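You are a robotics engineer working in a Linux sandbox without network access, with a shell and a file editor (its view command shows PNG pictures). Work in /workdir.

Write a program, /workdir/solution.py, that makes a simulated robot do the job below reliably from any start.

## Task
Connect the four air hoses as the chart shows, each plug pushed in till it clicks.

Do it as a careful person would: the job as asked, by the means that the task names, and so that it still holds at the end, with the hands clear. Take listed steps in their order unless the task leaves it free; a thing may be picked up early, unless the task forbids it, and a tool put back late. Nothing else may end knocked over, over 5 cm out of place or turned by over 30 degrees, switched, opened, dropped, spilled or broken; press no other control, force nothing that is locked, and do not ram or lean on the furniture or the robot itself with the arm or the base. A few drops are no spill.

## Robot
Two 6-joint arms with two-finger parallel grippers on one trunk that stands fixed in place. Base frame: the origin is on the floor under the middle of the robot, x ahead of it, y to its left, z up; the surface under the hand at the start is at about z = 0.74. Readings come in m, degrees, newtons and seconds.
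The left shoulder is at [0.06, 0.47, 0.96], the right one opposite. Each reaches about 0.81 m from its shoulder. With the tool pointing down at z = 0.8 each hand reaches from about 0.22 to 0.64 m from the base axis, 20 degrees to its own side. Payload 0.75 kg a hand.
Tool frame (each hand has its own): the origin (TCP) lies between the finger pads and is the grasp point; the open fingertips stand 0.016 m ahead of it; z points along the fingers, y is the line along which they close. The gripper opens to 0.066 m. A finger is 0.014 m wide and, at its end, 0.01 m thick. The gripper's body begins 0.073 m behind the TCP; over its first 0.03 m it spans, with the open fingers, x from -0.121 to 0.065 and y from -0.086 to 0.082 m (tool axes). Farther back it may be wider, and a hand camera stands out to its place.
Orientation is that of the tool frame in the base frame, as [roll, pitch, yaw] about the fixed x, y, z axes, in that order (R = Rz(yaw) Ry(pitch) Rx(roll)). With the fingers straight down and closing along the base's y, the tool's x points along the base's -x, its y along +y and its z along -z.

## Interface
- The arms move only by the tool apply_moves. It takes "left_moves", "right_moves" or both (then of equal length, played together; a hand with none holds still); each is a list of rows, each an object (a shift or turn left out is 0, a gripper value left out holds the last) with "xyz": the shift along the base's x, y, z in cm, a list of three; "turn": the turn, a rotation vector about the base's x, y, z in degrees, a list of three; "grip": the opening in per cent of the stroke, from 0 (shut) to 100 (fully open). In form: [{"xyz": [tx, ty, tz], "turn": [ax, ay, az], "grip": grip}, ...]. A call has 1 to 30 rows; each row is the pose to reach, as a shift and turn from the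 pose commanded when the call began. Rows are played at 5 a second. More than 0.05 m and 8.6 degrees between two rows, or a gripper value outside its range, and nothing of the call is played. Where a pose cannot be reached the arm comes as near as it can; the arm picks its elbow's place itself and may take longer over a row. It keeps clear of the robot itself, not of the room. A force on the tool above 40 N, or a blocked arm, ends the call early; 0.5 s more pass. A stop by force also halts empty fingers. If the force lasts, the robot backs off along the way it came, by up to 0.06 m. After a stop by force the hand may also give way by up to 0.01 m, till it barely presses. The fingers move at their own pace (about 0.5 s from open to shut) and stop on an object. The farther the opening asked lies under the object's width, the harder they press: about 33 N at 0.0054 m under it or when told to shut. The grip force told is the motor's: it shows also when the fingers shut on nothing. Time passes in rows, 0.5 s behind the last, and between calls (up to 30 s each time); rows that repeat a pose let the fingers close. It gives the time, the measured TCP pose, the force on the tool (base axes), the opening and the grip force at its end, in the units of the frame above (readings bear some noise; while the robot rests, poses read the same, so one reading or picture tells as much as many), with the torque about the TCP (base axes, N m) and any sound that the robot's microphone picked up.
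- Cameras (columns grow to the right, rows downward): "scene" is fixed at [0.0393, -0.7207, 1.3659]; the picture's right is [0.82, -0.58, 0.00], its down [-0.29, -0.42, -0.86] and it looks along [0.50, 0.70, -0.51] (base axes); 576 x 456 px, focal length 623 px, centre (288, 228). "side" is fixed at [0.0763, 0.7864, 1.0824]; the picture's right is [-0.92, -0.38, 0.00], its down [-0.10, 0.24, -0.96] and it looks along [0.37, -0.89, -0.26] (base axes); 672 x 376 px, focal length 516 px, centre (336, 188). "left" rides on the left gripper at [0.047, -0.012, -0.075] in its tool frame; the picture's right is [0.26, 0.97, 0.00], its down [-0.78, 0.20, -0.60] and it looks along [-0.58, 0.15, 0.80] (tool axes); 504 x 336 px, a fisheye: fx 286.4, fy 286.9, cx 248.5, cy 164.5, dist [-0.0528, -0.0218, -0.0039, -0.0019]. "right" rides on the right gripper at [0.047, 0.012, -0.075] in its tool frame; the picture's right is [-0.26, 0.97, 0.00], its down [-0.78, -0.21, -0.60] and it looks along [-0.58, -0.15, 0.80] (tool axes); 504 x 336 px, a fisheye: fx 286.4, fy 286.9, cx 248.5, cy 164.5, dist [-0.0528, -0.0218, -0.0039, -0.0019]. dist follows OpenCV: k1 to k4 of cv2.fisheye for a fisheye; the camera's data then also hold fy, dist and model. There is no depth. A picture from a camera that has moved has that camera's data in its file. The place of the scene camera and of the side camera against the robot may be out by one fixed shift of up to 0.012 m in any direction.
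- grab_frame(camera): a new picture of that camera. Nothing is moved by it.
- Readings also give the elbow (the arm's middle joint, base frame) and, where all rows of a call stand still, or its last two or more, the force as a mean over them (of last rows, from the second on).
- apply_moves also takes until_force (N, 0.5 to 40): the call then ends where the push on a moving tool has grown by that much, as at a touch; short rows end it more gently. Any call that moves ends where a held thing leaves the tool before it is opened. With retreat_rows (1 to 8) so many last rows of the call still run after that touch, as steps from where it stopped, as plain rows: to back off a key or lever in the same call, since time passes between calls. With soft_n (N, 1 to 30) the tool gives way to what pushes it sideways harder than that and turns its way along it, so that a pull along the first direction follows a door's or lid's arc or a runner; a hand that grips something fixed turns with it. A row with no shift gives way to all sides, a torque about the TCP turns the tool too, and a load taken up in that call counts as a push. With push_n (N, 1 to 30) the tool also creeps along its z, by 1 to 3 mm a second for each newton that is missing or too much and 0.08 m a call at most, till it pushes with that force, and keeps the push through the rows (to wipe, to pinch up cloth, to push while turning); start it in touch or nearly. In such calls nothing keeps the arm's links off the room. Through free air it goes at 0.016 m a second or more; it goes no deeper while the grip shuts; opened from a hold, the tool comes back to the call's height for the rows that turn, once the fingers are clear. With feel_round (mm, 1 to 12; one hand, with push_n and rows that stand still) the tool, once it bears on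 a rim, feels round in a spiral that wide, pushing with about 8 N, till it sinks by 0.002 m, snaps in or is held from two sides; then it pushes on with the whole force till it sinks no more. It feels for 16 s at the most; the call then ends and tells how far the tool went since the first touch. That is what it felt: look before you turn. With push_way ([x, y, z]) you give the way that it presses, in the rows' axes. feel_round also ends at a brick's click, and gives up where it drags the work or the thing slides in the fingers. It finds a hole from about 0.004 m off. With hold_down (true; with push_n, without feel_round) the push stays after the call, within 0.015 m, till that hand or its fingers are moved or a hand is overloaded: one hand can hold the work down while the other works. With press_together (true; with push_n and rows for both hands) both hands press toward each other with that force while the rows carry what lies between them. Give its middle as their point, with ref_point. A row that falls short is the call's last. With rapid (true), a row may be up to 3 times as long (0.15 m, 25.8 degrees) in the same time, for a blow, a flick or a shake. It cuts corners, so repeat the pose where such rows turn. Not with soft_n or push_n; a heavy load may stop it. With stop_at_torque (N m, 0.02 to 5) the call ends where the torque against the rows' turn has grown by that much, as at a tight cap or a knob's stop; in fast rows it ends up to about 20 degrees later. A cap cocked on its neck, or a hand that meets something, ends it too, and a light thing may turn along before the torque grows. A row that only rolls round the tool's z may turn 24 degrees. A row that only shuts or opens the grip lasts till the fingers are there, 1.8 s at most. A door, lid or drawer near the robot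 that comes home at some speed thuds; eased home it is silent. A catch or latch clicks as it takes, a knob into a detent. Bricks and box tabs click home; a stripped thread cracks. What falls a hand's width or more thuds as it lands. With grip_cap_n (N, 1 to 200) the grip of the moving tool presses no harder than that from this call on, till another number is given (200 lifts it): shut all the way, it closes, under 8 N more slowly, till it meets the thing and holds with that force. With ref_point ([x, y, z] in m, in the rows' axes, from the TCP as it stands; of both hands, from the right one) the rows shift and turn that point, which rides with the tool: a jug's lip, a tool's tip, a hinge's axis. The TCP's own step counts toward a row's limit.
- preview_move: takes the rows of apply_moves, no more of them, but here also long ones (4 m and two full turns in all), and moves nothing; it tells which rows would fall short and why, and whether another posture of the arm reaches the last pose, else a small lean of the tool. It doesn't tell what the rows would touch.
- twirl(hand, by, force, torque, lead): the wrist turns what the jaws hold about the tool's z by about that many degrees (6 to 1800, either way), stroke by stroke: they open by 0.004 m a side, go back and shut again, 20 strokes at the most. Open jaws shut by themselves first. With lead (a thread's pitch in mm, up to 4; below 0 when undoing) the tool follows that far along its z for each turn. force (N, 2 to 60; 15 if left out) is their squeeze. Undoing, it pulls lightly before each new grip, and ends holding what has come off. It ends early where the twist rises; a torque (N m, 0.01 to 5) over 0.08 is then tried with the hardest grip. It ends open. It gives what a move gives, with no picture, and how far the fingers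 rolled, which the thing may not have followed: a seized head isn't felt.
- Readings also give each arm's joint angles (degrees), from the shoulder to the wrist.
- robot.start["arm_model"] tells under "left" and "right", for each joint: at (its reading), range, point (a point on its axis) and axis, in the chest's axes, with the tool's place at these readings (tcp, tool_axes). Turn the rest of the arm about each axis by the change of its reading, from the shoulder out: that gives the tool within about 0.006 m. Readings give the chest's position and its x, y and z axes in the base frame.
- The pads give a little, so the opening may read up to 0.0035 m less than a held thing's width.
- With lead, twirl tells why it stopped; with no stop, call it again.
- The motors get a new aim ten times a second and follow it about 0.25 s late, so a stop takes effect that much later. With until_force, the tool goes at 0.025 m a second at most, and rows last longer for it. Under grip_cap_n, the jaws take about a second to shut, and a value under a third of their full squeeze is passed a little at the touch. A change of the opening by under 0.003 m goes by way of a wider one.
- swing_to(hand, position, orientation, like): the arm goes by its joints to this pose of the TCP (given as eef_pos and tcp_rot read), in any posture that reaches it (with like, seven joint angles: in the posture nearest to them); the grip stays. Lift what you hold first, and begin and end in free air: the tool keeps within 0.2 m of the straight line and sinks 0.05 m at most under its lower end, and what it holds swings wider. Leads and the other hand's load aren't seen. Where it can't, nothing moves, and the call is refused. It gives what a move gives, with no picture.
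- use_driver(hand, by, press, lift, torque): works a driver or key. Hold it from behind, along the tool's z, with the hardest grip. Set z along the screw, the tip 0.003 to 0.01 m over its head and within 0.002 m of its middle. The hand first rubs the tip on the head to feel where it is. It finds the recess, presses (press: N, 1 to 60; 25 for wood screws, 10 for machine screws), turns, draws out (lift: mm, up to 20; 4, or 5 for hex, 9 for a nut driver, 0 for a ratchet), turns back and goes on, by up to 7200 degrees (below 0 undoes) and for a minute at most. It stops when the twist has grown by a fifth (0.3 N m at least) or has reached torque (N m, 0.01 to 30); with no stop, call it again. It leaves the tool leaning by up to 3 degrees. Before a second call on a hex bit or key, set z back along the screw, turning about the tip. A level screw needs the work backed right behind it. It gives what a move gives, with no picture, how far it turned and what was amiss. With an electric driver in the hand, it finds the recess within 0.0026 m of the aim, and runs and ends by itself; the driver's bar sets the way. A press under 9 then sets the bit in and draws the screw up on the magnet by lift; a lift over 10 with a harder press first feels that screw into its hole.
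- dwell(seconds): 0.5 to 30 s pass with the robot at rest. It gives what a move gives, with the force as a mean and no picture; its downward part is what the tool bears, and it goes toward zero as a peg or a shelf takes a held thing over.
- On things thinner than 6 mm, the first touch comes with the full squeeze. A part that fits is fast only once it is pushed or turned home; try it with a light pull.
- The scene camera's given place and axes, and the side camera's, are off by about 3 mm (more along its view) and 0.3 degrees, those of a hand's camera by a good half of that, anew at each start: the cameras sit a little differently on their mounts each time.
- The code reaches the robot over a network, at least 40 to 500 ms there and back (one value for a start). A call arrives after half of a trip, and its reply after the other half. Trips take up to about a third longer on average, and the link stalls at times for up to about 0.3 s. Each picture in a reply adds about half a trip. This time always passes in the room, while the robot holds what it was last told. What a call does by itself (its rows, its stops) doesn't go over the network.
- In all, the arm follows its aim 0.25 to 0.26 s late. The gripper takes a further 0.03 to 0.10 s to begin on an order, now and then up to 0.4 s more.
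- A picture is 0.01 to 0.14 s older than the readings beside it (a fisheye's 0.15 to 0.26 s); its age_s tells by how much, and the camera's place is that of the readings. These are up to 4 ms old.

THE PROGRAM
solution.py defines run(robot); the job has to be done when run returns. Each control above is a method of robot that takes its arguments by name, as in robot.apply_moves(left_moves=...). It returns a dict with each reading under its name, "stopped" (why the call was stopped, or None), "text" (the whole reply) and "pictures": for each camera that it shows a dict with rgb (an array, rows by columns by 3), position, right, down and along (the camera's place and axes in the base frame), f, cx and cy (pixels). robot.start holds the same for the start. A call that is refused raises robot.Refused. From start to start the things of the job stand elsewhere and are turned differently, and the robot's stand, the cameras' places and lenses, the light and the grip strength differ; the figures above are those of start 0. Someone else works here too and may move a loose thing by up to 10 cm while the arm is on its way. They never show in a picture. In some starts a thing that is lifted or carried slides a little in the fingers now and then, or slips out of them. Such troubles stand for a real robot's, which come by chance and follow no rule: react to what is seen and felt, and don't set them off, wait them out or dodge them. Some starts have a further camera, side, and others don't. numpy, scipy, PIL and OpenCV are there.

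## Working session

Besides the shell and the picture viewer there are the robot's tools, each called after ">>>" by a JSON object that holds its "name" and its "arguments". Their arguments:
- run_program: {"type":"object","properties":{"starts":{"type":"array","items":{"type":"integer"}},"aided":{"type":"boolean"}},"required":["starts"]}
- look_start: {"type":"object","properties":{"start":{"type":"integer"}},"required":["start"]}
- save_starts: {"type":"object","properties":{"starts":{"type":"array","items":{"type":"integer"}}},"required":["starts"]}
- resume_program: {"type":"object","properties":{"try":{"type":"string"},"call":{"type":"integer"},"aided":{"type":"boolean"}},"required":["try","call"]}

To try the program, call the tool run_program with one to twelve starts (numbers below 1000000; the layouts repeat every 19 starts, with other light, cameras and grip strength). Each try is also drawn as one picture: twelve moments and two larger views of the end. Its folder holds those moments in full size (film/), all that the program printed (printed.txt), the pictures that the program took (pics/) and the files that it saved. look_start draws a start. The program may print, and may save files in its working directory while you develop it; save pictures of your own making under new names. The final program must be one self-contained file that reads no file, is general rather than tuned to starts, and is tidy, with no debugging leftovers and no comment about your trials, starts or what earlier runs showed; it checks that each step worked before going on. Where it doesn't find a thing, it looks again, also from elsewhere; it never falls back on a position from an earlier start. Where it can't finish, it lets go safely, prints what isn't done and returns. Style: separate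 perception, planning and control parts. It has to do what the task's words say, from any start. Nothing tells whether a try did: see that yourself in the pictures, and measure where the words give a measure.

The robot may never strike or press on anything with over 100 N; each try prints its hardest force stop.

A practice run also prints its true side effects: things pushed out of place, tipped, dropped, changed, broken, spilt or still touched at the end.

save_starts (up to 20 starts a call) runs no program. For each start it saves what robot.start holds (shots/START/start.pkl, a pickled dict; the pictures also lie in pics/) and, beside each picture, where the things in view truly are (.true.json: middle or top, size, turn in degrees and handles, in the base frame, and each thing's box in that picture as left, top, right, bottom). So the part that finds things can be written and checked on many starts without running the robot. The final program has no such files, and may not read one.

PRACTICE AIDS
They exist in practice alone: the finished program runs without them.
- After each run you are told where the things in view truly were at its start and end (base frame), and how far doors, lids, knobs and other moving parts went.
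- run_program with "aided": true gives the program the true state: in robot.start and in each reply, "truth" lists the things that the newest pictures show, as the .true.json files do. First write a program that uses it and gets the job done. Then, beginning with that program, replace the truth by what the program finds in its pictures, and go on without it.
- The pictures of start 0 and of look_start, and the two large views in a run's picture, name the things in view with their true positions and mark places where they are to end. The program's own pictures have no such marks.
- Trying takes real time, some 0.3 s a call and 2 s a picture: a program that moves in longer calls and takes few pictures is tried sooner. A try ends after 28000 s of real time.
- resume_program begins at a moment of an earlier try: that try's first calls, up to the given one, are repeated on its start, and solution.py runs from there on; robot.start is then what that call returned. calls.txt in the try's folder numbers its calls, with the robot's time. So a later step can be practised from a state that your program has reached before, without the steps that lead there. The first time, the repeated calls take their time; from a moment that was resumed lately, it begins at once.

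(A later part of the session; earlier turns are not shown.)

```bash
cd /workdir && cat src/p1_perception.py
```

```text
# ======================================================================================
# Perception
# ======================================================================================

def sample(image, pixels):
    return map_coordinates(image, [pixels[..., 1], pixels[..., 0]], order=1, mode="nearest")


def grown(mask, pixels):
    disc = cv2.getStructuringElement(cv2.MORPH_ELLIPSE, (2 * pixels + 1, 2 * pixels + 1))
    return cv2.dilate(mask.astype(np.uint8), disc) > 0


def bridged(mask, pixels):
    """The mask with its gaps of up to twice this width filled."""
    return ~grown(~grown(mask, pixels), pixels)


def fill_hull(image, pixels):
    hull = cv2.convexHull(np.round(pixels * 16).astype(np.int32))
    cv2.fillConvexPoly(image, hull, 1, shift=4)
    return image


class Picture:
    """A hand camera's picture, split into colour layers, with the camera's pose."""

    def __init__(self, data, camera, tool, opening):
        self.camera, self.tool = camera, tool
        self.focal = np.array([data["f"], data.get("fy", data["f"])])
        self.centre = np.array([data["cx"], data["cy"]])
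        self.distortion = np.r_[np.asarray(data["dist"])[::-1], 1.0]
        self.shape = data["rgb"].shape[:2]
        self._split_colours(data["rgb"].astype(np.float32))
        self.hidden = self._fingers(opening)

    def _split_colours(self, rgb):
        grey = rgb.mean(axis=2)
        bright = grey > 0.7 * np.percentile(grey, 90)
        rgb = cv2.GaussianBlur(rgb / np.median(rgb[bright], axis=0).astype(np.float32), (0, 0), 0.7)
        red, green, blue = np.moveaxis(rgb, 2, 0)
        self.layers = {"red": red - np.maximum(green, blue),
                       "yellow": np.minimum(red, green) - blue - np.abs(red - green) / 2,
                       "green": green - np.maximum(red, blue),
                       "blue": blue - red,
                       "brass": (red + green) / 2 - blue,
                       "light": rgb.mean(axis=2),
                       "dark": -rgb.mean(axis=2)}
        self.value = rgb.max(axis=2)
        self.masks, self.traces = {}, {}
        for colour, purity in (("red", 0.33), ("yellow", 0.3), ("green", 0.2), ("blue", 0.42)):
            strength = self.layers[colour] / (purity * (self.value + 0.08))
            glints = bridged(strength > 1, 8) & (strength > 0.35) & (self.value > 0.6)
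            self.masks[colour], self.traces[colour] = (strength > 1) | glints, strength > 0.6

    def other_colours(self, colour):
        """The pixels of other hoses and plugs, which may lie in front of one of this colour."""
        others = np.any([self.masks[other] for other in COLOURS if other != colour], axis=0)
        return grown(others, 2) & ~self.masks[colour]

    def _fingers(self, opening):
        region = np.zeros(self.shape, np.uint8)
        for side in (-1, 1):
            sections = carry(self.tool, finger_sections(opening, side))
            steps = np.concatenate([np.linspace(a, b, 4) for a, b in zip(sections, sections[1:])])
            for pair in zip(steps, steps[1:]):
                fill_hull(region, self.project(np.vstack(pair)))
        dark = cv2.morphologyEx((self.value < 0.45).astype(np.uint8), cv2.MORPH_OPEN, np.ones((2, 2)))
        coloured = np.any(list(self.masks.values()), axis=0)
        return grown(grown(region, 14) & (dark > 0) & ~coloured, 2)

    def project(self, points):
        local = (np.asarray(points) - self.camera[:3, 3]) @ self.camera[:3, :3]
        radius = np.maximum(np.hypot(local[..., 0], local[..., 1]), 1e-9)
        angle = np.minimum(np.arctan2(radius, local[..., 2]), 1.35)
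        scale = angle * np.polyval(self.distortion, angle ** 2) / radius
        return local[..., :2] * scale[..., None] * self.focal + self.centre

    def rays(self, pixels):
        flat = (np.asarray(pixels) - self.centre) / self.focal
        radius = angle = np.maximum(np.linalg.norm(flat, axis=-1, keepdims=True), 1e-9)
        for _ in range(10):
            angle = np.minimum(radius / np.polyval(self.distortion, angle ** 2), 1.35)
        local = np.concatenate([flat / radius * np.sin(angle), np.cos(angle)], axis=-1)
        return local @ self.camera[:3, :3].T

    def on_level(self, pixels, height):
        """Where the pixels' rays meet a level plane; far away if they miss it."""
        rays = self.rays(pixels)
        return self.camera[:3, 3] + rays * (height - self.camera[2, 3]) / np.minimum(rays[..., 2:], -0.02)

    def range_to(self, points):
        return np.linalg.norm(np.asarray(points) - self.camera[:3, 3], axis=-1)

    def size_at(self, points, length):
        """How many pixels this length has at these points."""
        return self.focal[0] * length / self.range_to(points)

    def shows(self, pixels, border=4):
        """Which pixels lie in the picture and are not hidden."""
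        size = np.array(self.shape[::-1])
        inside = np.all((pixels >= border) & (pixels <= size - 1 - border), axis=-1)
        cells = np.clip(np.round(pixels).astype(int), 0, size - 1)
        return inside & ~self.hidden[cells[..., 1], cells[..., 0]]

    def silhouette(self, points):
        return fill_hull(np.zeros(self.shape, np.uint8), self.project(points)) > 0

    def flattened(self, image, points):
        """The image resampled on a grid of points."""
        pixels = self.project(points).astype(np.float32)
        return cv2.remap(image.astype(np.float32), pixels[..., 0], pixels[..., 1], cv2.INTER_LINEAR)


# --- fitting models to edges ----------------------------------------------------------

@dataclass
class Fit:
    pose: np.ndarray
    information: np.ndarray
    edges: int
    support: float


def find_edges(layer, pixels, normals, reach):
    """Offset along each normal and steepness of the nearest place where the layer falls off."""
    steps = np.arange(-reach - 1, reach + 1.01, 0.5)
    profile = sample(layer, pixels[:, None] + steps[None, :, None] * normals[:, None])
    fall, steps = profile[:, :-2] - profile[:, 2:], steps[1:-1]
    rows = np.arange(len(pixels))
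    best = (fall * np.exp(-0.6 * (steps / reach) ** 2))[:, 1:-1].argmax(axis=1) + 1
    for _ in range(2):
        climb = np.sign(fall[rows, best + 1] - fall[rows, best - 1]).astype(int)
        higher = fall[rows, best + climb] > fall[rows, best]
        best = np.clip(best + climb * higher, 1, len(steps) - 2)
    before, peak, after = (fall[rows, best + shift] for shift in (-1, 0, 1))
    offset = steps[best] + 0.25 * (before - after) / np.minimum(before - 2 * peak + after, -1e-6)
    return offset, peak * ((peak >= before) & (peak >= after))


def fit_outline(picture, outline, expected, spread, reaches, start=None, faintest=0.035):
    """The pose at which a model's outline meets the picture's edges.

    outline(pose) gives points in the model's frame, their outward normals in the picture and
    the layers that they show in. spread is the covariance of the twist from the expected pose.
    A seventh unknown takes up the swelling of outlines by blur.
    """
    prior = np.zeros((7, 7))
    prior[:6, :6], prior[6, 6] = np.linalg.inv(spread), 1 / 0.25 ** 2
    state = np.r_[np.zeros(6) if start is None else twist_between(expected, start), 0.0]
    for reach in reaches:
        points, normals, layers = outline(twisted(expected, state))
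        pixels = picture.project(carry(twisted(expected, state), points))
        offsets, steepness = np.zeros((2, len(points)))
        for name in set(layers):
            rows = layers == name
            offsets[rows], steepness[rows] = find_edges(picture.layers[name], pixels[rows],
                                                        normals[rows], reach)
        found = steepness > faintest
        if found.sum() < 8:
            return None
        points, normals = points[found], normals[found]
        targets = pixels[found] + offsets[found, None] * normals

        def misses(trial):
            seen = picture.project(carry(twisted(expected, trial), points))
            return ((seen - targets) * normals).sum(axis=1) + trial[6]

        slopes = np.array([misses(state + 1e-5 * step) - misses(state) for step in np.eye(7)]).T / 1e-5
        for _ in range(4):
            miss = misses(state)
            weights = 1 / (1 + (miss / (0.25 * reach)) ** 2) / max(0.6, 0.3 * reach) ** 2
            data = (slopes.T * weights) @ slopes
            state = state - np.linalg.solve(data + prior, slopes.T @ (weights * miss) + prior @ state)
    edges = int((np.abs(misses(state)) < 1).sum())
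    information = data[:6, :6] - np.outer(data[6, :6], data[6, :6]) / (data[6, 6] + prior[6, 6])
    return Fit(twisted(expected, state), information, edges, edges / len(found))


# --- the fixture ----------------------------------------------------------------------

def face_edges():
    """Points on the edges of the ports and plates: place, outward direction, layer and port."""
    angles = np.arange(20) * np.pi / 10
    circle = np.c_[np.zeros(20), np.cos(angles), np.sin(angles)]
    edges = []
    for port, centre in enumerate(np.outer(PORT_Y, Y)):
        for radius, sign, layer in zip(RING_RADII, (1, -1, 1), ("brass", "brass", "dark")):
            edges += [(centre + radius * way, sign * way, layer, port) for way in circle]
        (half, low, high), layer = (NAME_PLATE, "light") if port in DEVICE_PORTS else (NUMBER_PLATE, "dark")
        for y in np.linspace(-0.8 * half, 0.8 * half, 10):
            edges += [(centre + (0, y, low), -Z, layer, port), (centre + (0, y, high), Z, layer, port)]
        for z in np.linspace(low + 0.003, high - 0.003, 5):
            edges += [(centre + (0, -half, z), -Y, layer, port), (centre + (0, half, z), Y, layer, port)]
    return [np.array(column) for column in zip(*edges)]


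FACE_EDGES = face_edges()


def fixture_silhouette(picture, fixture):
    """The pixels of the fixture, from a lying plug's height up."""
    lowest = (-np.inf, -np.inf, 2 * BARREL_RADIUS + 0.002 - PORT_HEIGHT)
    boxes = [(np.maximum(low, lowest), high) for low, high in FIXTURE_BOXES if high[2] > lowest[2]]
    return np.any([picture.silhouette(carry(fixture, list(itertools.product(*zip(*box)))))
                   for box in boxes], axis=0)


def fit_face(picture, expected, spread, taken, start=None):
    """The fixture's pose by the edges of its free ports and of its plates."""
    points, outward, layers, ports = FACE_EDGES
    usable = ~(np.isin(ports, list(taken)) & (points[:, 2] < 0.012))
    hoses = grown(picture.masks["red"] | picture.masks["green"] | picture.masks["blue"], 2)

    def outline(pose):
        pixels = picture.project(carry(pose, points))
        along = picture.project(carry(pose, points + 0.001 * np.cross(outward, X))) - pixels
        out = picture.project(carry(pose, points + 0.001 * outward)) - pixels
        normals = unit(along[:, ::-1] * (1, -1) + 1e-9)
        scale = (normals * out).sum(axis=1)
        normals *= np.sign(scale)[:, None]
        keep = (usable & (np.abs(scale) > np.where(points[:, 2] < 0.012, 0.65, 0.4))
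                & picture.shows(pixels + 2 * normals) & picture.shows(pixels - 2 * normals)
                & (sample(hoses.astype(np.float32), pixels) == 0))
        return points[keep], normals[keep], layers[keep]

    return fit_outline(picture, outline, expected, spread, (5, 3, 2, 2), start)


def find_rings(picture, near):
    """Pixels of brass rings, looked for on an upright plane through the point near."""
    ys, zs = np.meshgrid(np.arange(-0.55, 0.55, 0.001), np.arange(-0.12, 0.1, 0.001))
    grid = near + np.dstack([np.zeros_like(ys), ys, zs])
    brass = picture.flattened(picture.layers["brass"] / (picture.layers["light"] + 0.12), grid)
    best = np.zeros_like(brass)
    for scale in (0.7, 0.85, 1.0, 1.2):
        half = int(14 * scale)
        radius = np.hypot(*np.mgrid[-half:half + 1, -half:half + 1]) / scale
        ring = cv2.GaussianBlur(((radius > 6) & (radius < 10)).astype(np.float32), (0, 0), 1.2)
        ring -= ring.mean()
        padded = cv2.copyMakeBorder(brass, half, half, half, half, cv2.BORDER_CONSTANT)
        contrast = cv2.matchTemplate(padded, ring, cv2.TM_CCORR) / (ring ** 2).sum()
        best = np.maximum(best, cv2.matchTemplate(padded, ring, cv2.TM_CCOEFF_NORMED) * (contrast > 0.12))
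    peaks = (best == cv2.dilate(best, np.ones((15, 15)))) & (best > 0.62)
    return picture.project(grid[peaks])


def match_rings(picture, expected, spread, needed):
    """A rough pose of the fixture from the pattern of its rings, and how many rings agree."""
    rings = find_rings(picture, expected[:3, 3])
    prior = np.linalg.inv(spread)
    ports = np.outer(PORT_Y, Y)

    def seen(twist):
        return picture.project(carry(twisted(expected, twist), ports))

    def adjust(twist, port_rows, ring_rows):
        for _ in range(3):
            base = seen(twist)[port_rows]
            slopes = np.array([(seen(twist + 1e-5 * step)[port_rows] - base).ravel()
                               for step in np.eye(6)]).T / 1e-5
            miss = (base - rings[ring_rows]).ravel()
            twist = twist - np.linalg.solve(slopes.T @ slopes + prior, slopes.T @ miss + prior @ twist)
        return twist

    best, best_score = None, -np.inf
    for port, ring in itertools.product(range(len(ports)), range(len(rings))):
        twist, port_rows = adjust(np.zeros(6), [port], [ring]), []
        if twist @ prior @ twist > 16:
            continue
        for allowance in (0.2, 0.15, 0.08, 0.0):
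            gaps = np.linalg.norm(seen(twist)[:, None] - rings[None], axis=2)
            apart = np.linalg.norm(seen(twist) - rings[ring], axis=1)
            limit = 3 + allowance * apart * (apart < 80 if allowance == 0.2 else 1)
            port_rows = np.flatnonzero((gaps.min(axis=1) < limit)
                                       & (gaps.argmin(axis=0)[gaps.argmin(axis=1)] == np.arange(len(ports))))
            if len(port_rows):
                twist = adjust(twist, port_rows, gaps.argmin(axis=1)[port_rows])
        score = len(port_rows) - 0.1 * twist @ prior @ twist
        if len(port_rows) >= needed and score > best_score:
            best, best_score = twisted(expected, twist), score
    return best


class Calibration:
    """The arms' joint offsets, the cameras' mounts and the fixture's place, from views of its face.

    The unknowns are, for each hand, six joint offsets and a twist of the camera, and then the
    fixture's x, y and yaw.
    """

    ARM_SPREAD = np.r_[np.radians([2, 2, 2, 3, 3, 3]), 0.0015, 0.0015, 0.002, np.radians([0.25] * 3)]
    FIXTURE_SPREAD = np.array([0.06, 0.12, np.radians(3)])
    FIXTURE_GUESS = np.array([0.53, 0.0, 0.0])
    VIEW_SPREAD = np.r_[[0.0004] * 3, np.radians([0.15] * 3)]

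    def __init__(self, chains, mounts):
        self.chains, self.mounts = chains, mounts
        self.prior = np.diag(np.r_[self.ARM_SPREAD, self.ARM_SPREAD, self.FIXTURE_SPREAD] ** -2.0)
        self.values = np.zeros(27)
        self.covariance = np.linalg.inv(self.prior)
        self.views = []

    @staticmethod
    def _block(hand):
        return slice(12 * HANDS.index(hand), 12 * HANDS.index(hand) + 12)

    def offsets(self, hand):
        return self.values[self._block(hand)][:6]

    def mount(self, hand):
        return twisted(self.mounts[hand], self.values[self._block(hand)][6:])

    def tool(self, hand, joints):
        """The true pose of the tool at these joint readings."""
        return self.chains[hand].forward(joints + self.offsets(hand))

    def joints(self, hand, pose):
        """The joint readings at which the tool truly has this pose."""
        return self.chains[hand].solve(pose) - self.offsets(hand)

    @property
    def fixture(self):
        x, y, yaw = self.FIXTURE_GUESS + self.values[24:]
        return frame(turn(Z, yaw), (x, y, TABLE_Z + PORT_HEIGHT))

    def count(self, hand):
        return sum(view[0] == hand for view in self.views)

    def _predict(self, hand, joints):
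        """The fixture as the camera should see it, its slopes by the unknowns, and a view's noise."""
        tool, axes, points = self.chains[hand].posture(joints + self.offsets(hand))
        camera, fixture = tool @ self.mount(hand), self.fixture
        local = inverse(fixture)
        eye = local @ camera
        axes, points = axes @ local[:3, :3].T, carry(local, points)
        by_joints = np.c_[np.cross(points, axes), axes].T
        by_camera = np.block([[eye[:3, :3], np.cross(eye[:3, 3], eye[:3, :3].T).T],
                              [np.zeros((3, 3)), eye[:3, :3]]])
        slopes = np.zeros((6, 27))
        slopes[:, self._block(hand)] = -np.c_[by_joints, by_camera]
        slopes[:3, 24:26], slopes[5, 26] = local[:3, :2], 1
        noise = by_camera @ np.diag(self.VIEW_SPREAD ** 2) @ by_camera.T
        return inverse(camera) @ fixture, slopes, noise

    def spread(self, hand, joints):
        """The covariance of the fixture's pose as seen from these joint readings."""
        _, slopes, noise = self._predict(hand, joints)
        return slopes @ self.covariance @ slopes.T + noise

    def add_view(self, hand, joints, seen, information):
        """Take in a fit of the fixture (pose in the camera's frame) and solve anew."""
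        self.views.append((hand, joints, seen, information))
        for _ in range(3):
            normal, pull = self.prior.copy(), self.prior @ self.values
            for view_hand, view_joints, view_seen, view_information in self.views:
                predicted, slopes, noise = self._predict(view_hand, view_joints)
                miss = twist_between(view_seen, predicted)
                weight = view_information @ np.linalg.inv(np.eye(6) + noise @ view_information)
                if len(self.views) > 6:
                    weight = weight / (1 + miss @ weight @ miss / 40)
                normal += slopes.T @ weight @ slopes
                pull += slopes.T @ weight @ miss
            self.values = self.values - np.linalg.solve(normal, pull)
        self.covariance = np.linalg.inv(normal)
```

```bash
cd /workdir && cat src/p2_plugs.py
```

```text
# --- plugs ----------------------------------------------------------------------------

@dataclass(eq=False)
class Plug:
    """A loose plug. lead is the evidence that its pose's x points at the nipple."""
    colour: str
    pose: np.ndarray
    lead: float
    seen_from: float
    port: int = None


def near_metal(picture, pose):
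    """Corners round the nipple or ferrule, whichever is on the camera's side of the barrel."""
    end = np.sign(carry(inverse(pose), picture.camera[:3, 3])[0])
    return carry(pose, prism(0.0048, end * BARREL_HALF, end * 0.03))


def barrel_outline(picture, colour, visible):
    """The outline of a barrel, for fit_outline; visible(points, pixels) tells what may be used."""
    def outline(pose):
        corners = picture.project(carry(pose, BARREL))
        hull = cv2.convexHull(corners.astype(np.float32), returnPoints=False).ravel()
        points, normals = [], []
        for first, second in zip(hull, np.roll(hull, -1)):
            edge = corners[second] - corners[first]
            count = int(np.linalg.norm(edge) / 2.2 + 0.3)
            normal = unit(edge[::-1] * (1, -1))
            normal *= np.sign(normal @ (corners[first] - corners.mean(axis=0)))
            for share in (np.arange(count) + 0.75) / (count + 0.5):
                points.append(BARREL[first] + share * (BARREL[second] - BARREL[first]))
                normals.append(normal)
        points, normals = np.reshape(points, (-1, 3)), np.reshape(normals, (-1, 2))
        pixels = picture.project(carry(pose, points))
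        metal = picture.silhouette(near_metal(picture, pose))
        keep = visible(carry(pose, points), pixels + 1.5 * normals) & (sample(metal * 1.0, pixels) < 0.5)
        return points[keep], normals[keep], np.full(keep.sum(), colour)
    return outline


def match_barrel(picture, evidence, poses, leeway):
    """Of barrels that share a middle, the one that best covers the evidence, shifted by up to
    leeway pixels: its pose, the pixel of its middle and the share that it covers."""
    middle = picture.project(poses[0][:3, 3])
    outlines = [picture.project(carry(pose, BARREL)) - middle for pose in poses]
    rim = max(2, round(picture.size_at(poses[0][:3, 3], 0.003)))
    half = int(np.abs(outlines).max()) + rim + 1
    size = 2 * (half + leeway) + 1
    shift = np.float32([[1, 0, half + leeway - middle[0]], [0, 1, half + leeway - middle[1]]])
    patch = cv2.warpAffine(evidence, shift, (size, size))
    best = (None, None, -np.inf)
    for pose, outline in zip(poses, outlines):
        inside = fill_hull(np.zeros((2 * half + 1,) * 2, np.uint8), outline + half) > 0
        metal = fill_hull(np.zeros((2 * half + 1,) * 2, np.uint8),
                          picture.project(near_metal(picture, pose)) - middle + half) > 0
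        template = ((1.5 * inside - 0.5 * grown(inside, rim)) * ~(metal & inside)).astype(np.float32)
        scores = cv2.matchTemplate(patch, template, cv2.TM_CCORR)
        _, score, _, place = cv2.minMaxLoc(scores)
        if score > best[2]:
            best, area = (pose, middle + np.array(place) - leeway, score), (template > 0).sum()
    return best[0], best[1], best[2] / area


def colour_evidence(picture, colour):
    """1 where the colour shows, -1 where it doesn't, 0 where that can't be told."""
    unsure = picture.hidden | picture.other_colours(colour)
    return np.where(unsure, 0, np.where(picture.masks[colour], 1, -1)).astype(np.float32)


def hose_lead(picture, colour, pose):
    """From -1 to 1: how much more hose shows behind the barrel than ahead of it."""
    barrel = picture.silhouette(carry(pose, BARREL))
    level = np.percentile(picture.layers[colour][barrel], 60)
    covered = grown(barrel, 2) * 1.0
    along, across = np.meshgrid(np.linspace(0.025, 0.042, 8), np.linspace(-1, 1, 9), indexing="ij")
    shares = []
    for end in (-1, 1):
        stub = np.dstack([end * along, across * (0.002 + 0.3 * (along - 0.025)), -0.15 * (along - 0.025)])
        pixels = picture.project(carry(pose, stub))
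        seen = (picture.shows(pixels, 1) & (sample(covered, pixels) == 0)).all(axis=1)
        strength = np.clip((sample(picture.layers[colour], pixels).max(axis=1) / level - 0.12) / 0.25, 0, 1)
        shares.append(np.where(seen, strength, 0.5).mean())
    return shares[0] - shares[1]


FLAT_SPREAD = np.diag(np.r_[0.006, 0.006, 0.0012, 1e-4, np.radians([3, 15])] ** 2)
PROPPED_SPREAD = np.diag(np.r_[0.008, 0.008, 0.008, np.radians([8, 12, 15])] ** 2)


def fit_lying_plug(picture, colour, rough, radius, needed):
    """A plug's pose near a rough one, flat on the table or else propped up on something;
    None unless the needed share of its outline is found."""
    outline = barrel_outline(picture, colour, lambda points, at: picture.shows(at, 2))
    reaches = (max(3, round(radius / 4)), 3, 2, 2)
    fit = fit_outline(picture, outline, rough, FLAT_SPREAD, reaches)
    if radius > 10 and not (fit and fit.support > 0.7):
        propped = fit_outline(picture, outline, rough, PROPPED_SPREAD, reaches[:1] + reaches)
        if (propped and -0.002 < propped.pose[2, 3] - rough[2, 3] < 0.02
                and propped.support > 0.1 + (fit.support if fit else 0)):
            fit = propped
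    return fit.pose if fit and fit.support > needed and fit.edges > 3.3 * needed * radius else None


def find_lying_plugs(picture, colour, allowed, known):
    """The plugs of one colour on the table: where the allowed pixels show a thick patch of it,
    and at the known places, where a glint or a neighbour may hide part of a barrel."""
    level = TABLE_Z + BARREL_RADIUS
    evidence = colour_evidence(picture, colour)
    solid = picture.masks[colour] | (bridged(picture.masks[colour], 9) & picture.other_colours(colour))
    thickness = cv2.distanceTransform((solid & allowed).astype(np.uint8), cv2.DIST_L2, 5)
    pixels = np.argwhere(thickness > 2.1)[:, ::-1]
    places = picture.on_level(pixels, level)
    fullness = thickness[pixels[:, 1], pixels[:, 0]] / picture.size_at(places, BARREL_RADIUS)
    plugs = []

    def examine(place, needed):
        radius = picture.size_at(place, BARREL_RADIUS)
        poses = [lying_pose(*place[:2], yaw) for yaw in np.radians(np.arange(0, 180, 10))]
        pose, middle, covered = match_barrel(picture, evidence, poses, int(1.5 * radius))
        pose = frame(pose[:3, :3], picture.on_level(middle, level))
        used = grown(picture.silhouette(carry(pose, BARREL)), 2)
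        fullness[used[pixels[:, 1], pixels[:, 0]]] = 0
        pose = fit_lying_plug(picture, colour, pose, radius, needed) if covered > 0.5 else None
        if pose is not None and all(distance(pose, plug.pose) > 0.013 for plug in plugs):
            evidence[used] = 0
            lead = hose_lead(picture, colour, pose)
            plugs.append(Plug(colour, pose if lead >= 0 else reversed_pose(pose), abs(lead),
                              picture.range_to(pose[:3, 3])))

    for _ in range(8):
        if not len(pixels) or fullness.max() < 0.47:
            break
        peak = np.minimum(fullness, 1.1).argmax()
        fullness[peak] = 0
        examine(places[peak], 0.6)
    for pose in known:
        if (picture.range_to(pose[:3, 3]) < 0.22 and picture.shows(picture.project(pose[:3, 3]))
                and all(distance(pose, plug.pose) > 0.013 for plug in plugs)):
            examine(pose[:3, 3], 0.4)
    return plugs


HELD_SPREAD = np.diag(np.r_[0.003, 0.0015, 0.003, np.radians([4, 8, 1.5])] ** 2)
BLUR_GROWTH = 1.013  # A barrel's outline shows this much too large, and so too near.


def fit_rolled_barrel(picture, colour, expected, spread, visible):
    """The best fit of a near barrel whose turn about its axis is unsure, or None."""
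    level = np.median(picture.layers[colour][picture.silhouette(carry(expected, BARREL))])
    outline = barrel_outline(picture, colour, visible)
    best, needed = None, 0.5
    for roll in np.radians([0, 15, -15]):
        fit = fit_outline(picture, outline, expected @ frame(turn(X, roll)), spread, (7, 5, 3, 2, 2),
                          faintest=0.1 * level)
        if fit and fit.support > needed:
            best, needed = fit, fit.support + 0.04
    return best


def find_held_plug(picture, colour, expected, opening):
    """The plug's pose in the tool's frame and whether it lies well between the pads; or None."""
    eye = carry(inverse(picture.tool), picture.camera[:3, 3])

    def visible(points, pixels):
        sight = carry(inverse(picture.tool), points) - eye
        share = (np.sign(eye[1]) * (opening / 2 - 0.001) - eye[1]) / (sight[:, 1] + 1e-9)
        x, _, z = (eye + share[:, None] * sight).T
        behind_finger = (share > 0) & (z < 0.0175) & (np.abs(x) < 0.0075 + 0.3 * (0.016 - z))
        return ~behind_finger & np.all((pixels > 2) & (pixels < np.array(picture.shape[::-1]) - 3), axis=1)

    poses = [picture.tool @ frame(turn(Y, pitch) @ expected[:3, :3], expected[:3, 3])
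             for pitch in np.radians(np.arange(-40, 41, 8))]
    pose, middle, covered = match_barrel(picture, colour_evidence(picture, colour), poses, 35)
    if covered < 0.4:
        return None
    pose = frame(pose[:3, :3], picture.camera[:3, 3] + picture.rays(middle) * picture.range_to(pose[:3, 3]))
    fit = fit_rolled_barrel(picture, colour, pose, HELD_SPREAD, visible)
    held = inverse(picture.tool) @ (fit.pose if fit else pose)
    axis, place = held[:3, 0], eye + BLUR_GROWTH * (held[:3, 3] - eye)
    firm = (fit is not None and opening < 0.0174 and abs(axis[1]) < 0.1
            and abs(place[0]) < 0.012 and place[2] < 0.017)
    return held_pose(axis, place), firm


SEATED_SPREAD = np.diag(np.r_[0.003, 0.0005, 0.0005, np.radians([6, 1.5, 1.5])] ** 2)


def shows_port(picture, fixture, port):
    """Whether a plug in this port would show near, whole and from the side."""
    pose = port_pose(fixture, port)
    sight = carry(inverse(pose), picture.camera[:3, 3])
    return (np.linalg.norm(sight) < 0.24 and abs(unit(sight)[0]) < 0.85
            and picture.shows(picture.project(carry(pose, BARREL))).mean() > 0.8)


def find_seated_plug(picture, colour, fixture, port):
    """How deep the tip of a plug of this colour is in the port, or None if there is none."""
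    def coverage(depth):
        inside = picture.silhouette(carry(port_pose(fixture, port, depth), BARREL)) & ~picture.hidden
        return picture.masks[colour][inside].mean() if inside.any() else 0

    depth = max(np.arange(NIPPLE_LENGTH, 0, -0.002), key=coverage)
    if coverage(depth) < 0.5:
        return None
    fit = fit_rolled_barrel(picture, colour, port_pose(fixture, port, depth), SEATED_SPREAD,
                            lambda points, pixels: picture.shows(pixels, 2))
    return carry(inverse(fixture) @ fit.pose, PLUG_TIP * X)[0] if fit else depth


class Bench:
    """What is known of the table: the loose plugs, the plugs that are home and where hoses lie."""

    CELL = 0.002
    CORNER = np.array([0.16, -0.6])

    def __init__(self):
        self.loose = []
        self.home = {}
        self.fresh = set()
        cells = np.dstack(np.mgrid[:250, :600])
        self.grid = np.dstack([self.CORNER + self.CELL * cells, np.full(cells.shape[:2], TABLE_Z + 0.003)])
        self.hoses = {colour: np.zeros(cells.shape[:2], bool) for colour in COLOURS}
        self.surveyed = np.zeros(cells.shape[:2], bool)

    def disturb(self):
        """Things may have moved: nothing counts as freshly seen any more."""
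        self.fresh.clear()
        self.surveyed[:] = False

    def seat(self, port, colour):
        self.loose = [plug for plug in self.loose if plug.port != port]
        self.home[port] = colour

    def wanted(self, colour):
        return 2 - list(self.home.values()).count(colour)

    def accounted_for(self):
        """Whether every plug that isn't home has been seen since the last thing was moved."""
        return all(sum(plug.colour == colour and plug in self.fresh for plug in self.loose)
                   >= self.wanted(colour) for colour in COLOURS)

    def worth_of_pictures(self, fixture):
        """A function that tells how much a picture would add about the loose plugs."""
        stale = [plug.pose[:3, 3] for plug in self.loose if plug not in self.fresh]
        missing = sum(map(self.wanted, COLOURS)) - len(self.loose)
        cells = self.grid[::8, ::8][~self.surveyed[::8, ::8]]
        cells = cells[(np.abs(cells[:, 0] - fixture[0, 3] + 0.15) < 0.15) & (np.abs(cells[:, 1]) < 0.45)]
        points = np.vstack([*stale, cells])
        weights = np.r_[np.ones(len(stale)), np.full(len(cells), (0.1 + missing) / 400)]
        return lambda picture: weights @ (picture.shows(picture.project(points), 14)
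                                          & (picture.range_to(points) < 0.46))

    @staticmethod
    def _background(picture, fixture):
        """The pixels where the fixture or what lies beyond it shows."""
        pixels = np.dstack(np.mgrid[:picture.shape[0]:4, :picture.shape[1]:4][::-1])
        places = picture.on_level(pixels, TABLE_Z)
        beyond = (carry(inverse(fixture), places)[..., 0] > 0.05) | (picture.range_to(places) > 0.6)
        beyond = cv2.resize(beyond.astype(np.uint8), picture.shape[::-1], interpolation=cv2.INTER_NEAREST)
        return fixture_silhouette(picture, fixture) | (beyond > 0)

    def update(self, picture, fixture):
        """Take in what a picture shows of the table; returns the plugs in it."""
        for port in self.home:
            picture.hidden |= picture.silhouette(carry(port_pose(fixture, port), 1.15 * BARREL))
        covered = picture.hidden | self._background(picture, fixture)
        found = [plug for colour in COLOURS if self.wanted(colour) for plug in find_lying_plugs(
            picture, colour, ~covered, [plug.pose for plug in self.loose if plug.colour == colour])]
        for plug in found + self.loose:
            picture.traces[plug.colour] &= ~grown(picture.silhouette(carry(plug.pose, 1.15 * BARREL)), 3)
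        self._update_hoses(picture, covered)
        found = self._merge(found)
        self.fresh.update(found)
        self.loose = [plug for plug in self.loose if plug in found or not self._gone(picture, plug)]
        for colour in COLOURS:
            plugs = sorted((plug for plug in self.loose if plug.colour == colour),
                           key=lambda plug: (plug not in self.fresh, plug.seen_from))
            self.loose = [plug for plug in self.loose if plug not in plugs[self.wanted(colour):]]
        return [plug for plug in found if plug in self.loose]

    def _merge(self, sightings):
        """The known plugs that the sightings belong to; the rest become known."""
        gaps = np.array([[min(0.03, distance(seen.pose, plug.pose) + (seen.colour != plug.colour))
                          for plug in self.loose] for seen in sightings]).reshape(len(sightings), len(self.loose))
        known = {row: self.loose[column] for row, column in zip(*linear_sum_assignment(gaps))
                 if gaps[row, column] < 0.03}
        for row, plug in known.items():
            seen = sightings[row]
            alike = plug.pose[:3, 0] @ seen.pose[:3, 0]
            lead = seen.lead + (np.sign(alike) * min(plug.lead, 1.5) if abs(alike) > 0.7 else 0)
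            if not (plug in self.fresh and plug.seen_from < 0.7 * seen.seen_from and alike * lead > 0
                    and distance(plug.pose, seen.pose) < 0.01):
                plug.pose = seen.pose if lead >= 0 else reversed_pose(seen.pose)
                plug.seen_from = seen.seen_from
            plug.lead = abs(lead)
        self.loose += [seen for row, seen in enumerate(sightings) if row not in known]
        return [known.get(row, seen) for row, seen in enumerate(sightings)]

    @staticmethod
    def _gone(picture, plug):
        """Whether the picture shows the plug's place, and too little of its colour there."""
        corners = carry(plug.pose, BARREL)
        if picture.range_to(plug.pose[:3, 3]) > 0.5 or not picture.shows(picture.project(corners)).all():
            return False
        return picture.masks[plug.colour][picture.silhouette(corners)].mean() < 0.3

    def _update_hoses(self, picture, covered):
        pixels = picture.project(self.grid)
        steep = picture.range_to(self.grid) < min(0.5, 2.4 * (picture.camera[2, 3] - TABLE_Z))
        seen = steep & picture.shows(pixels) & (picture.flattened(covered, self.grid) == 0)
        self.surveyed |= seen
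        for colour in COLOURS:
            self.hoses[colour][seen] = picture.flattened(picture.traces[colour], self.grid)[seen] > 0.5

    def clutter(self, points, colours=COLOURS):
        """The share of these places on the table where a hose of these colours lies."""
        cells = np.round((points[:, :2] - self.CORNER) / self.CELL).astype(int)
        rows, columns = np.clip(cells, 0, np.array(self.grid.shape[:2]) - 1).T
        return np.mean(np.any([self.hoses[colour][rows, columns] for colour in colours], axis=0))

    def hose_pieces(self, colour):
        """The poses of the straight pieces of a hose; x runs along it, one way or the other."""
        points, pieces = self.grid[self.hoses[colour]][:, :2], []
        for seed in points[::4]:
            near = points[np.linalg.norm(points - seed, axis=1) < 0.015]
            if len(near) < 15 or any(np.linalg.norm(seed - piece[:2, 3]) < 0.01 for piece in pieces):
                continue
            (across, along), axes = np.linalg.eigh(np.cov(near.T))
            if along > max(0.007 ** 2, 4 * across):
                pieces.append(lying_pose(*near.mean(axis=0), np.arctan2(*axes[::-1, 1]), HOSE_RADIUS))
        return pieces

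    def hose_behind(self, plug):
        """The pieces of hose that lead up to a plug in a plain curve, with x toward it."""
        pieces = []
        for piece in self.hose_pieces(plug.colour):
            chord = carry(plug.pose, PLUG_TAIL * X) - piece[:3, 3]
            piece = piece if piece[:3, 0] @ chord > 0 else reversed_pose(piece)
            bend = angle_about(Z, plug.pose[:3, 0], chord)
            if (0.03 < np.linalg.norm(chord) < 0.1 and abs(bend) < 0.8
                    and abs(angle_about(Z, plug.pose[:3, 0], piece[:3, 0]) - 1.5 * bend) < 0.45):
                pieces.append(piece)
        return pieces
```

```bash
cd /workdir && cat src/p4_planning.py
```

```text
# ======================================================================================
# Planning
# ======================================================================================

STAND_OFF = 0.028
CARRY_Z = TABLE_Z + 0.08
HOVER = 0.065
HALF_SHUT = 0.019
PLATFORM = np.array([[(-0.5, -0.7, 0.0), (0.185, 0.7, 0.845)]])
CHART_ZONE = np.array([[(0.085, -0.6, -0.04), (0.4, 0.6, 0.3)]])


def box_edges(low, high, spacing=0.009):
    """Points along the twelve edges of a box."""
    axes = [np.linspace(a, b, int((b - a) / spacing) + 2) for a, b in zip(low, high)]
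    points = np.array(list(itertools.product(*axes)))
    return points[((points == low) | (points == high)).sum(axis=1) >= 2]


HAND_POINTS = np.vstack([box_edges(low, high) for low, high in HAND_BOXES])


@functools.lru_cache(maxsize=32)
def finger_points(opening):
    sections = [finger_sections(opening, side) for side in (-1, 1)]
    return np.vstack([np.linspace(a, b, 5).reshape(-1, 3) for finger in sections
                      for a, b in zip(finger, finger[1:])])


def gap_to_boxes(points, boxes):
    """The least distance between the points and the boxes; below zero if a point is inside."""
    outside = np.maximum(boxes[:, 0] - points[:, None], points[:, None] - boxes[:, 1])
    return np.sqrt((np.maximum(outside, 0) ** 2).sum(axis=2).min()) or outside.max(axis=2).min()


def backed(tool, length):
    """The tool drawn back along its fingers."""
    return moved(tool, -length * tool[:3, 2])


def patch(x_range, y_range):
    """Points that cover a rectangle in a plug's level plane."""
    xs, ys = np.meshgrid(np.arange(*x_range, 0.002), np.arange(*y_range, 0.002))
    return np.c_[xs.ravel(), ys.ravel(), np.zeros(xs.size)]


def finger_room(opening):
    """Points beside a lying plug where the fingers come down."""
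    side = patch((-0.015, 0.01), (0.0105, opening / 2 + 0.005))
    return np.vstack([side, side * (1, -1, 1)])


SPOT_CORE = patch((-0.024, 0.026), (-0.022, 0.023))
SPOT_SURROUND = patch((-0.06, 0.036), (-0.034, 0.035))[::3]


def grasping_pose(pose, opening, lean, roll=0.0, skew=0.0, rise=0.001):
    """The tool round a lying plug, with the fingertips at least rise above the table."""
    axes = tool_axes(heading(pose) + skew, lean, roll)
    tool = frame(axes, carry(pose, (-0.002, 0, 0)) - 0.009 * axes[:, 2])
    lowest = carry(tool, finger_points(opening))[:, 2].min()
    return backed(tool, max(0, TABLE_Z + rise - lowest) / -axes[2, 2])


def usual_hold(lean=np.radians(28)):
    pose = lying_pose(0, 0, 0)
    return squared(inverse(grasping_pose(pose, 0.03, lean)) @ pose)


@dataclass
class Grasp:
    """A way to take a lying plug; direct if the same hand can then put it into its port.

    The fingers go round the plug at the pose tool; half shut, they can sink to the pose sunk.
    """
    hand: str
    manner: tuple
    tool: np.ndarray
    sunk: np.ndarray
    opening: float
    direct: bool
    cost: float


@dataclass
class Approach:
    """A held plug's way into a port, with the hand rolled about the port's axis."""
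    fixture: np.ndarray
    port: int
    held: np.ndarray
    roll: float

    def tool(self, depth, aside=(0, 0)):
        plug = port_pose(self.fixture, self.port, depth, self.roll)
        return moved(plug, self.fixture[:3, 1:3] @ aside) @ inverse(self.held)

    def tip(self, tool):
        """Where the plug's tip is, from the middle of the port's mouth."""
        return carry(inverse(self.fixture) @ tool @ self.held, PLUG_TIP * X) - PORT_Y[self.port] * Y

    def entered(self, tool):
        return self.tip(tool)[0] > 0.0045


class Planner:
    LEANS = (28, 35, 22, 16, 8)
    ROLLS = (0, 7, -7, 14, -14, 21, -21, 28, -28)
    SKEWS = (0, 15, -15, 30, -30, 45, -45, 180, 160, -160, 140, -140)
    STYLES = ((0.031, 0.001, 0), (0.024, 0.001, 0.6), (0.028, 0.0045, 1.2))
    HAND_OVER_COST = 4
    # How far a way rises over its ends, and how far it draws back from the fixture meanwhile.
    DETOURS = ((0, 0), (0.03, 0), (0, 0.04), (0.03, 0.04), (0.06, 0), (0.06, 0.05), (0.1, 0), (0.15, 0),
               (0.15, 0.06))

    def __init__(self, calibration, bench):
        self.calibration, self.bench = calibration, bench
        self.failures = []
        self.handed_over = None

    # --- reach and clearance ---

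    def reaches(self, hand, tool, tight=False):
        """Whether the arm has this pose inside its range, neither stretched nor at a straight wrist."""
        joints = self.calibration.joints(hand, tool)
        limits = self.calibration.chains[hand].limits + np.radians([2.5, -2.5])
        _, _, elbow, forearm, bend, _ = np.degrees(joints)
        return (np.all((joints > limits[:, 0]) & (joints < limits[:, 1])) and abs(forearm) < 125
                and elbow > (28 if tight else 36) and bend > (10 if tight else 14))

    def clearance(self, tool, opening, ignored=None):
        """How far the hand stays from the fixture, the chart, the robot's platform and the plugs."""
        fingers, body = carry(tool, finger_points(opening)), carry(tool, HAND_POINTS)
        points = np.vstack([fingers, body])
        local = carry(inverse(self.calibration.fixture), points)
        boxes = [FIXTURE_BOXES, CHART_ZONE] + [
            [[(-0.04, PORT_Y[port] - 0.008, -0.008), (0, PORT_Y[port] + 0.008, 0.008)]]
            for port in self.bench.home]
        gaps = [gap_to_boxes(local, np.vstack(boxes)), gap_to_boxes(points, PLATFORM),
                body[:, 2].min() - TABLE_Z - 0.018]
        for plug in self.bench.loose:
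            if plug is not ignored and distance(plug.pose, tool) < 0.09:
                gaps.append(0.002 + gap_to_boxes(carry(inverse(plug.pose), fingers), np.array(
                    [[(PLUG_TAIL, -0.008, -0.008), (PLUG_TIP - 0.004, 0.008, 0.008)]])))
        return min(gaps)

    def route(self, hand, start, goal, opening, load=None, height=0.0):
        """Joint readings to pass between two tool poses, at this height or as low as is clear.

        Near its ends a way may be as narrow as they are. None if no way is clear.
        """
        def room(tool):
            return min(self.clearance(tool, opening), self._load_clearance(tool, load) + 0.008)

        def is_clear(tool):
            needed = min(0.012, *(gap - 0.002 + 0.05 * distance(tool, end) for end, gap in ends))
            return tool[2, 3] > floor and room(tool) > needed

        ends = [(start, room(start)), (goal, room(goal))]
        floor = min(start[2, 3], goal[2, 3], TABLE_Z + 0.08) - 0.012
        for rise, back in self.DETOURS if ends[1][1] > 0 else ():
            level = max(start[2, 3], goal[2, 3], height) + rise
            over = [moved(end, (-back, 0, level - end[2, 3])) for end, _ in ends] * bool(rise or back or height)
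            path = [self.calibration.joints(hand, pose) for pose in (start, *over, goal)]
            if all(is_clear(self.calibration.tool(hand, joints)) for first, second in zip(path, path[1:])
                   for joints in np.linspace(first, second, 12)):
                return path[1:]
        return None

    def _load_clearance(self, tool, load):
        if load is None:
            return np.inf
        points = carry(inverse(self.calibration.fixture) @ tool @ load, np.vstack([BARREL, NIPPLE]))
        return gap_to_boxes(points, FIXTURE_BOXES)

    # --- insertions ---

    def approach(self, hand, port, held, tight=False, first_roll=0.0):
        """The least rolled way in which this hand can put the held plug into the port, or None."""
        for roll in [first_roll, *np.radians([0, 8, -8, 16, -16, 24, -24] + [30, -30] * tight)]:
            approach = Approach(self.calibration.fixture, port, held, roll)
            home, outside = approach.tool(NIPPLE_LENGTH), approach.tool(-STAND_OFF)
            poses = (approach.tool(NIPPLE_LENGTH + 0.004), outside, moved(outside, 0.04 * Z))
            if (all(self.reaches(hand, pose, tight) for pose in poses)
                    and min(self.clearance(backed(home, back), 0.026) for back in (0, 0.02))
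                    > (0.001 if tight else 0.003)):
                return approach
        return None

    def strongest_approach(self, port):
        """The hand that reaches a seated plug with its elbow bent the most, and its approach."""
        def elbow(choice):
            hand, approach = choice
            return self.calibration.joints(hand, approach.tool(0))[2] if approach else -np.inf

        return max(((hand, self.approach(hand, port, usual_hold(), True)) for hand in HANDS), key=elbow)

    # --- grasps ---

    def _manners(self, hand, port):
        """Lean, roll and skew of the hand against a lying plug, in degrees, the easiest first."""
        manners = []
        for lean in self.LEANS:
            approach = self.approach(hand, port, usual_hold(np.radians(lean)))
            for roll, skew in itertools.product(self.ROLLS, self.SKEWS):
                direct = approach is not None and skew == 0 and abs(roll) < 22
                askew = abs((skew + 90) % 180 - 90)
                cost = (abs(lean - 28) / 20 + (abs(roll) / 9) ** 1.5 + (askew / 14) ** 1.5 + (askew > 0)
                        + 6 * (abs(skew) > 90) + (3 * abs(approach.roll) if direct else self.HAND_OVER_COST))
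                manners.append((cost, direct, (lean, roll, skew)))
        return sorted(manners)

    def best_grasp(self, hand, plug, like=None):
        """The easiest grasp; one in the manner of like is kept unless another is clearly better."""
        best = None
        failures = [manner for manner in self.failures if manner[:2] == (plug.port, hand)]
        for floor, direct, angles in self._manners(hand, plug.port):
            if best and floor >= best.cost:
                break
            kept = like is not None and like.manner[3:] == angles
            for opening, rise, extra in self.STYLES:
                tool = grasping_pose(plug.pose, opening, *np.radians(angles), rise)
                if not (self.reaches(hand, tool, kept) and self.reaches(hand, backed(tool, HOVER), kept)):
                    break
                if (min(self.clearance(backed(tool, back), opening, plug) for back in (0, 0.03, HOVER))
                        < (0.002 if kept else 0.004)):
                    continue
                crowding = min(8, 60 * self.bench.clutter(carry(plug.pose, finger_room(opening))))
                cost = (floor + extra + crowding * (1 if rise < 0.004 else 0.5)
                        + 1.5 * (like is not None and not kept)
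                        + sum(0.5 * (failed[2] == opening) + 1.2 * (failed[3:] == angles) for failed in failures))
                if best is None or cost < best.cost:
                    sunk = grasping_pose(plug.pose, HALF_SHUT, *np.radians(angles), rise - 0.001)
                    best = Grasp(hand, (plug.port, hand, opening, *angles), tool, sunk, opening, direct, cost)
        return best

    # --- handing over by way of the table ---

    def best_spot(self, plug, hand, hold, shunned):
        """Where this hand lays the plug down, for a hand to take it squarely and put it into its port."""
        takers = [taker for taker in HANDS if self.approach(taker, plug.port, usual_hold())]
        best, best_cost = None, np.inf
        for cost, *place in self._spots(plug, hold.firm):
            if cost >= best_cost:
                break
            spot = lying_pose(*place)
            tool = spot @ inverse(squared(hold.pose))
            if (all(distance(spot, other) > 0.045 for other in shunned)
                    and self.reaches(hand, tool) and self.reaches(hand, moved(tool, 0.07 * Z))
                    and self.clearance(tool, 0.03, plug) > 0.012):
                able = {taker for taker in HANDS if self._takes_easily(taker, spot, plug)}
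                cost += 0 if able.intersection(takers) else self.HAND_OVER_COST if able else np.inf
                if cost < best_cost:
                    best, best_cost = spot, cost
        return best

    def _spots(self, plug, firm):
        """Free places with their costs, the cheapest first. A loose hold makes a long way costly."""
        others = [other for other in self.bench.loose if other is not plug]
        colours = [colour for colour in COLOURS if colour != plug.colour]
        target = port_pose(self.calibration.fixture, plug.port)
        spots = []
        for x, y in itertools.product(np.arange(0.3, target[0, 3] - 0.015, 0.015),
                                      np.arange(-0.36, 0.37, 0.015)):
            yaw, strain = self._at_rest(plug, lying_pose(x, y, 0)[:3, 3])
            spot = lying_pose(x, y, yaw)
            if strain > 10 or any(self._in_the_way(other, plug, spot) for other in others):
                continue
            hose = carry(spot, np.outer(np.linspace(-0.14, 0, 12), X))
            cost = ((6 if firm else 16) * distance(spot, plug.pose) + 5 * distance(spot, target) + strain
                    + 0.2 * sum(self._overhang(other.port, spot) for other in others)
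                    + 80 * self.bench.clutter(carry(spot, SPOT_CORE), colours)
                    + 20 * self.bench.clutter(carry(spot, SPOT_SURROUND), colours)
                    + sum(1.5 for other in others if other.colour != plug.colour
                          and np.linalg.norm(hose - other.pose[:3, 3], axis=1).min() < 0.035))
            spots.append((cost, x, y, yaw))
        return sorted(spots)

    def _at_rest(self, plug, place):
        """The heading that its hose gives a plug laid down here, and a cost for bending or stretching it."""
        fixture = self.calibration.fixture
        for port, colour in self.bench.home.items():
            if colour == plug.colour:
                chord = place - carry(port_pose(fixture, port), (-0.035, 0, 0))
                length, way = np.linalg.norm(chord[:2]), np.sign(PORT_Y[plug.port] - PORT_Y[port])
                bend = np.radians(np.interp(length, (0.14, 0.22), (90, 60)))
                strain = 60 * max(0, 0.19 - length, length - (HOSE_LENGTH - 0.12))
                return (np.arctan2(chord[1], chord[0]) - way * bend,
                        strain if way * chord[1] > 0 else np.inf)
        ahead, aside, _ = carry(inverse(plug.pose), place)
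        return heading(plug.pose) + np.arctan2(aside, 0.2 + ahead), 15 * max(0, -ahead)

    @staticmethod
    def _in_the_way(other, plug, spot):
        """Whether another plug lies by the spot or, on the same hose, may be dragged there."""
        ahead, aside, _ = carry(inverse(other.pose), spot[:3, 3])
        dragged = other.pose[:3, 0] @ (spot - plug.pose)[:3, 3] * (other.colour == plug.colour)
        nearest = np.clip(ahead, min(0, dragged), max(0, dragged))
        return np.hypot(ahead, aside) < 0.05 or np.hypot(ahead - nearest, aside) < 0.035

    def _takes_easily(self, hand, spot, plug):
        """Whether the usual grasp is open to this hand even if the plug comes to lie a little off."""
        offsets = ((0.012, 0, 0), (0, -0.012 * SIDE[hand], 0), (0, 0, 0.25), (0, 0, -0.25))
        tools = [lying_pose(*(np.r_[spot[:2, 3], heading(spot)] + offset)) @ inverse(usual_hold())
                 for offset in offsets]
        return all(self.reaches(hand, tool) and self.reaches(hand, backed(tool, HOVER))
                   and self.clearance(tool, 0.031, plug) > 0.005 for tool in tools)

    # --- the order of work ---

    def assign_ports(self, wiring):
        """Give each loose plug a port; the two ends of a hose keep their sides, so that it doesn't curl."""
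        for colour, ports in wiring.items():
            plugs = [plug for plug in self.bench.loose if plug.colour == colour]
            free = sorted(set(ports) - set(self.bench.home) - {plug.port for plug in plugs})
            plugs = [plug for plug in plugs if plug.port is None]
            leftward = np.cross(Z, sum(plug.pose[:3, 0] for plug in plugs) + 0.01 * X)
            for plug, port in zip(sorted(plugs, key=lambda plug: -plug.pose[:3, 3] @ leftward), free):
                plug.port = port

    def next_step(self, wiring):
        """The plug to take next and its grasp, or None."""
        self.assign_ports(wiring)
        best, best_rank = None, np.inf
        for plug in sorted(self.bench.loose, key=self._patience):
            if self._patience(plug) >= best_rank:
                break
            grasps = [grasp for grasp in (self.best_grasp(hand, plug) for hand in HANDS) if grasp]
            if grasps:
                grasp = min(grasps, key=lambda grasp: grasp.cost)
                rank = self._patience(plug) + 0.05 * grasp.cost
                if rank < best_rank:
                    best, best_rank = (plug, grasp), rank
        return best

    def _patience(self, plug):
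        """How well a plug can wait. The nearer to the fixture, the sooner a hose will cover it; it
        should wait for a hose that lies on it to go, and for the plugs before its port."""
        others = [other for other in self.bench.loose if other.colour != plug.colour]
        covered = self.bench.clutter(carry(plug.pose, finger_room(0.028)), {other.colour for other in others})
        return (25 * (self.calibration.fixture[0, 3] - plug.pose[0, 3]) + 4 * (plug.port in VALVE_PORTS)
                + min(4, 30 * covered) + sum(self._overhang(plug.port, other.pose) for other in others)
                + 1.5 * sum(failed[0] == plug.port for failed in self.failures)
                - 10 * (plug.port == self.handed_over))

    def _overhang(self, port, pose):
        """From 0 to 10: how much a plug in this port, and its hose, hang over a plug that lies here."""
        gap = np.linalg.norm((port_pose(self.calibration.fixture, port) - pose)[:2, 3])
        return np.interp(gap, (0.07, 0.105), (10, 0))
```

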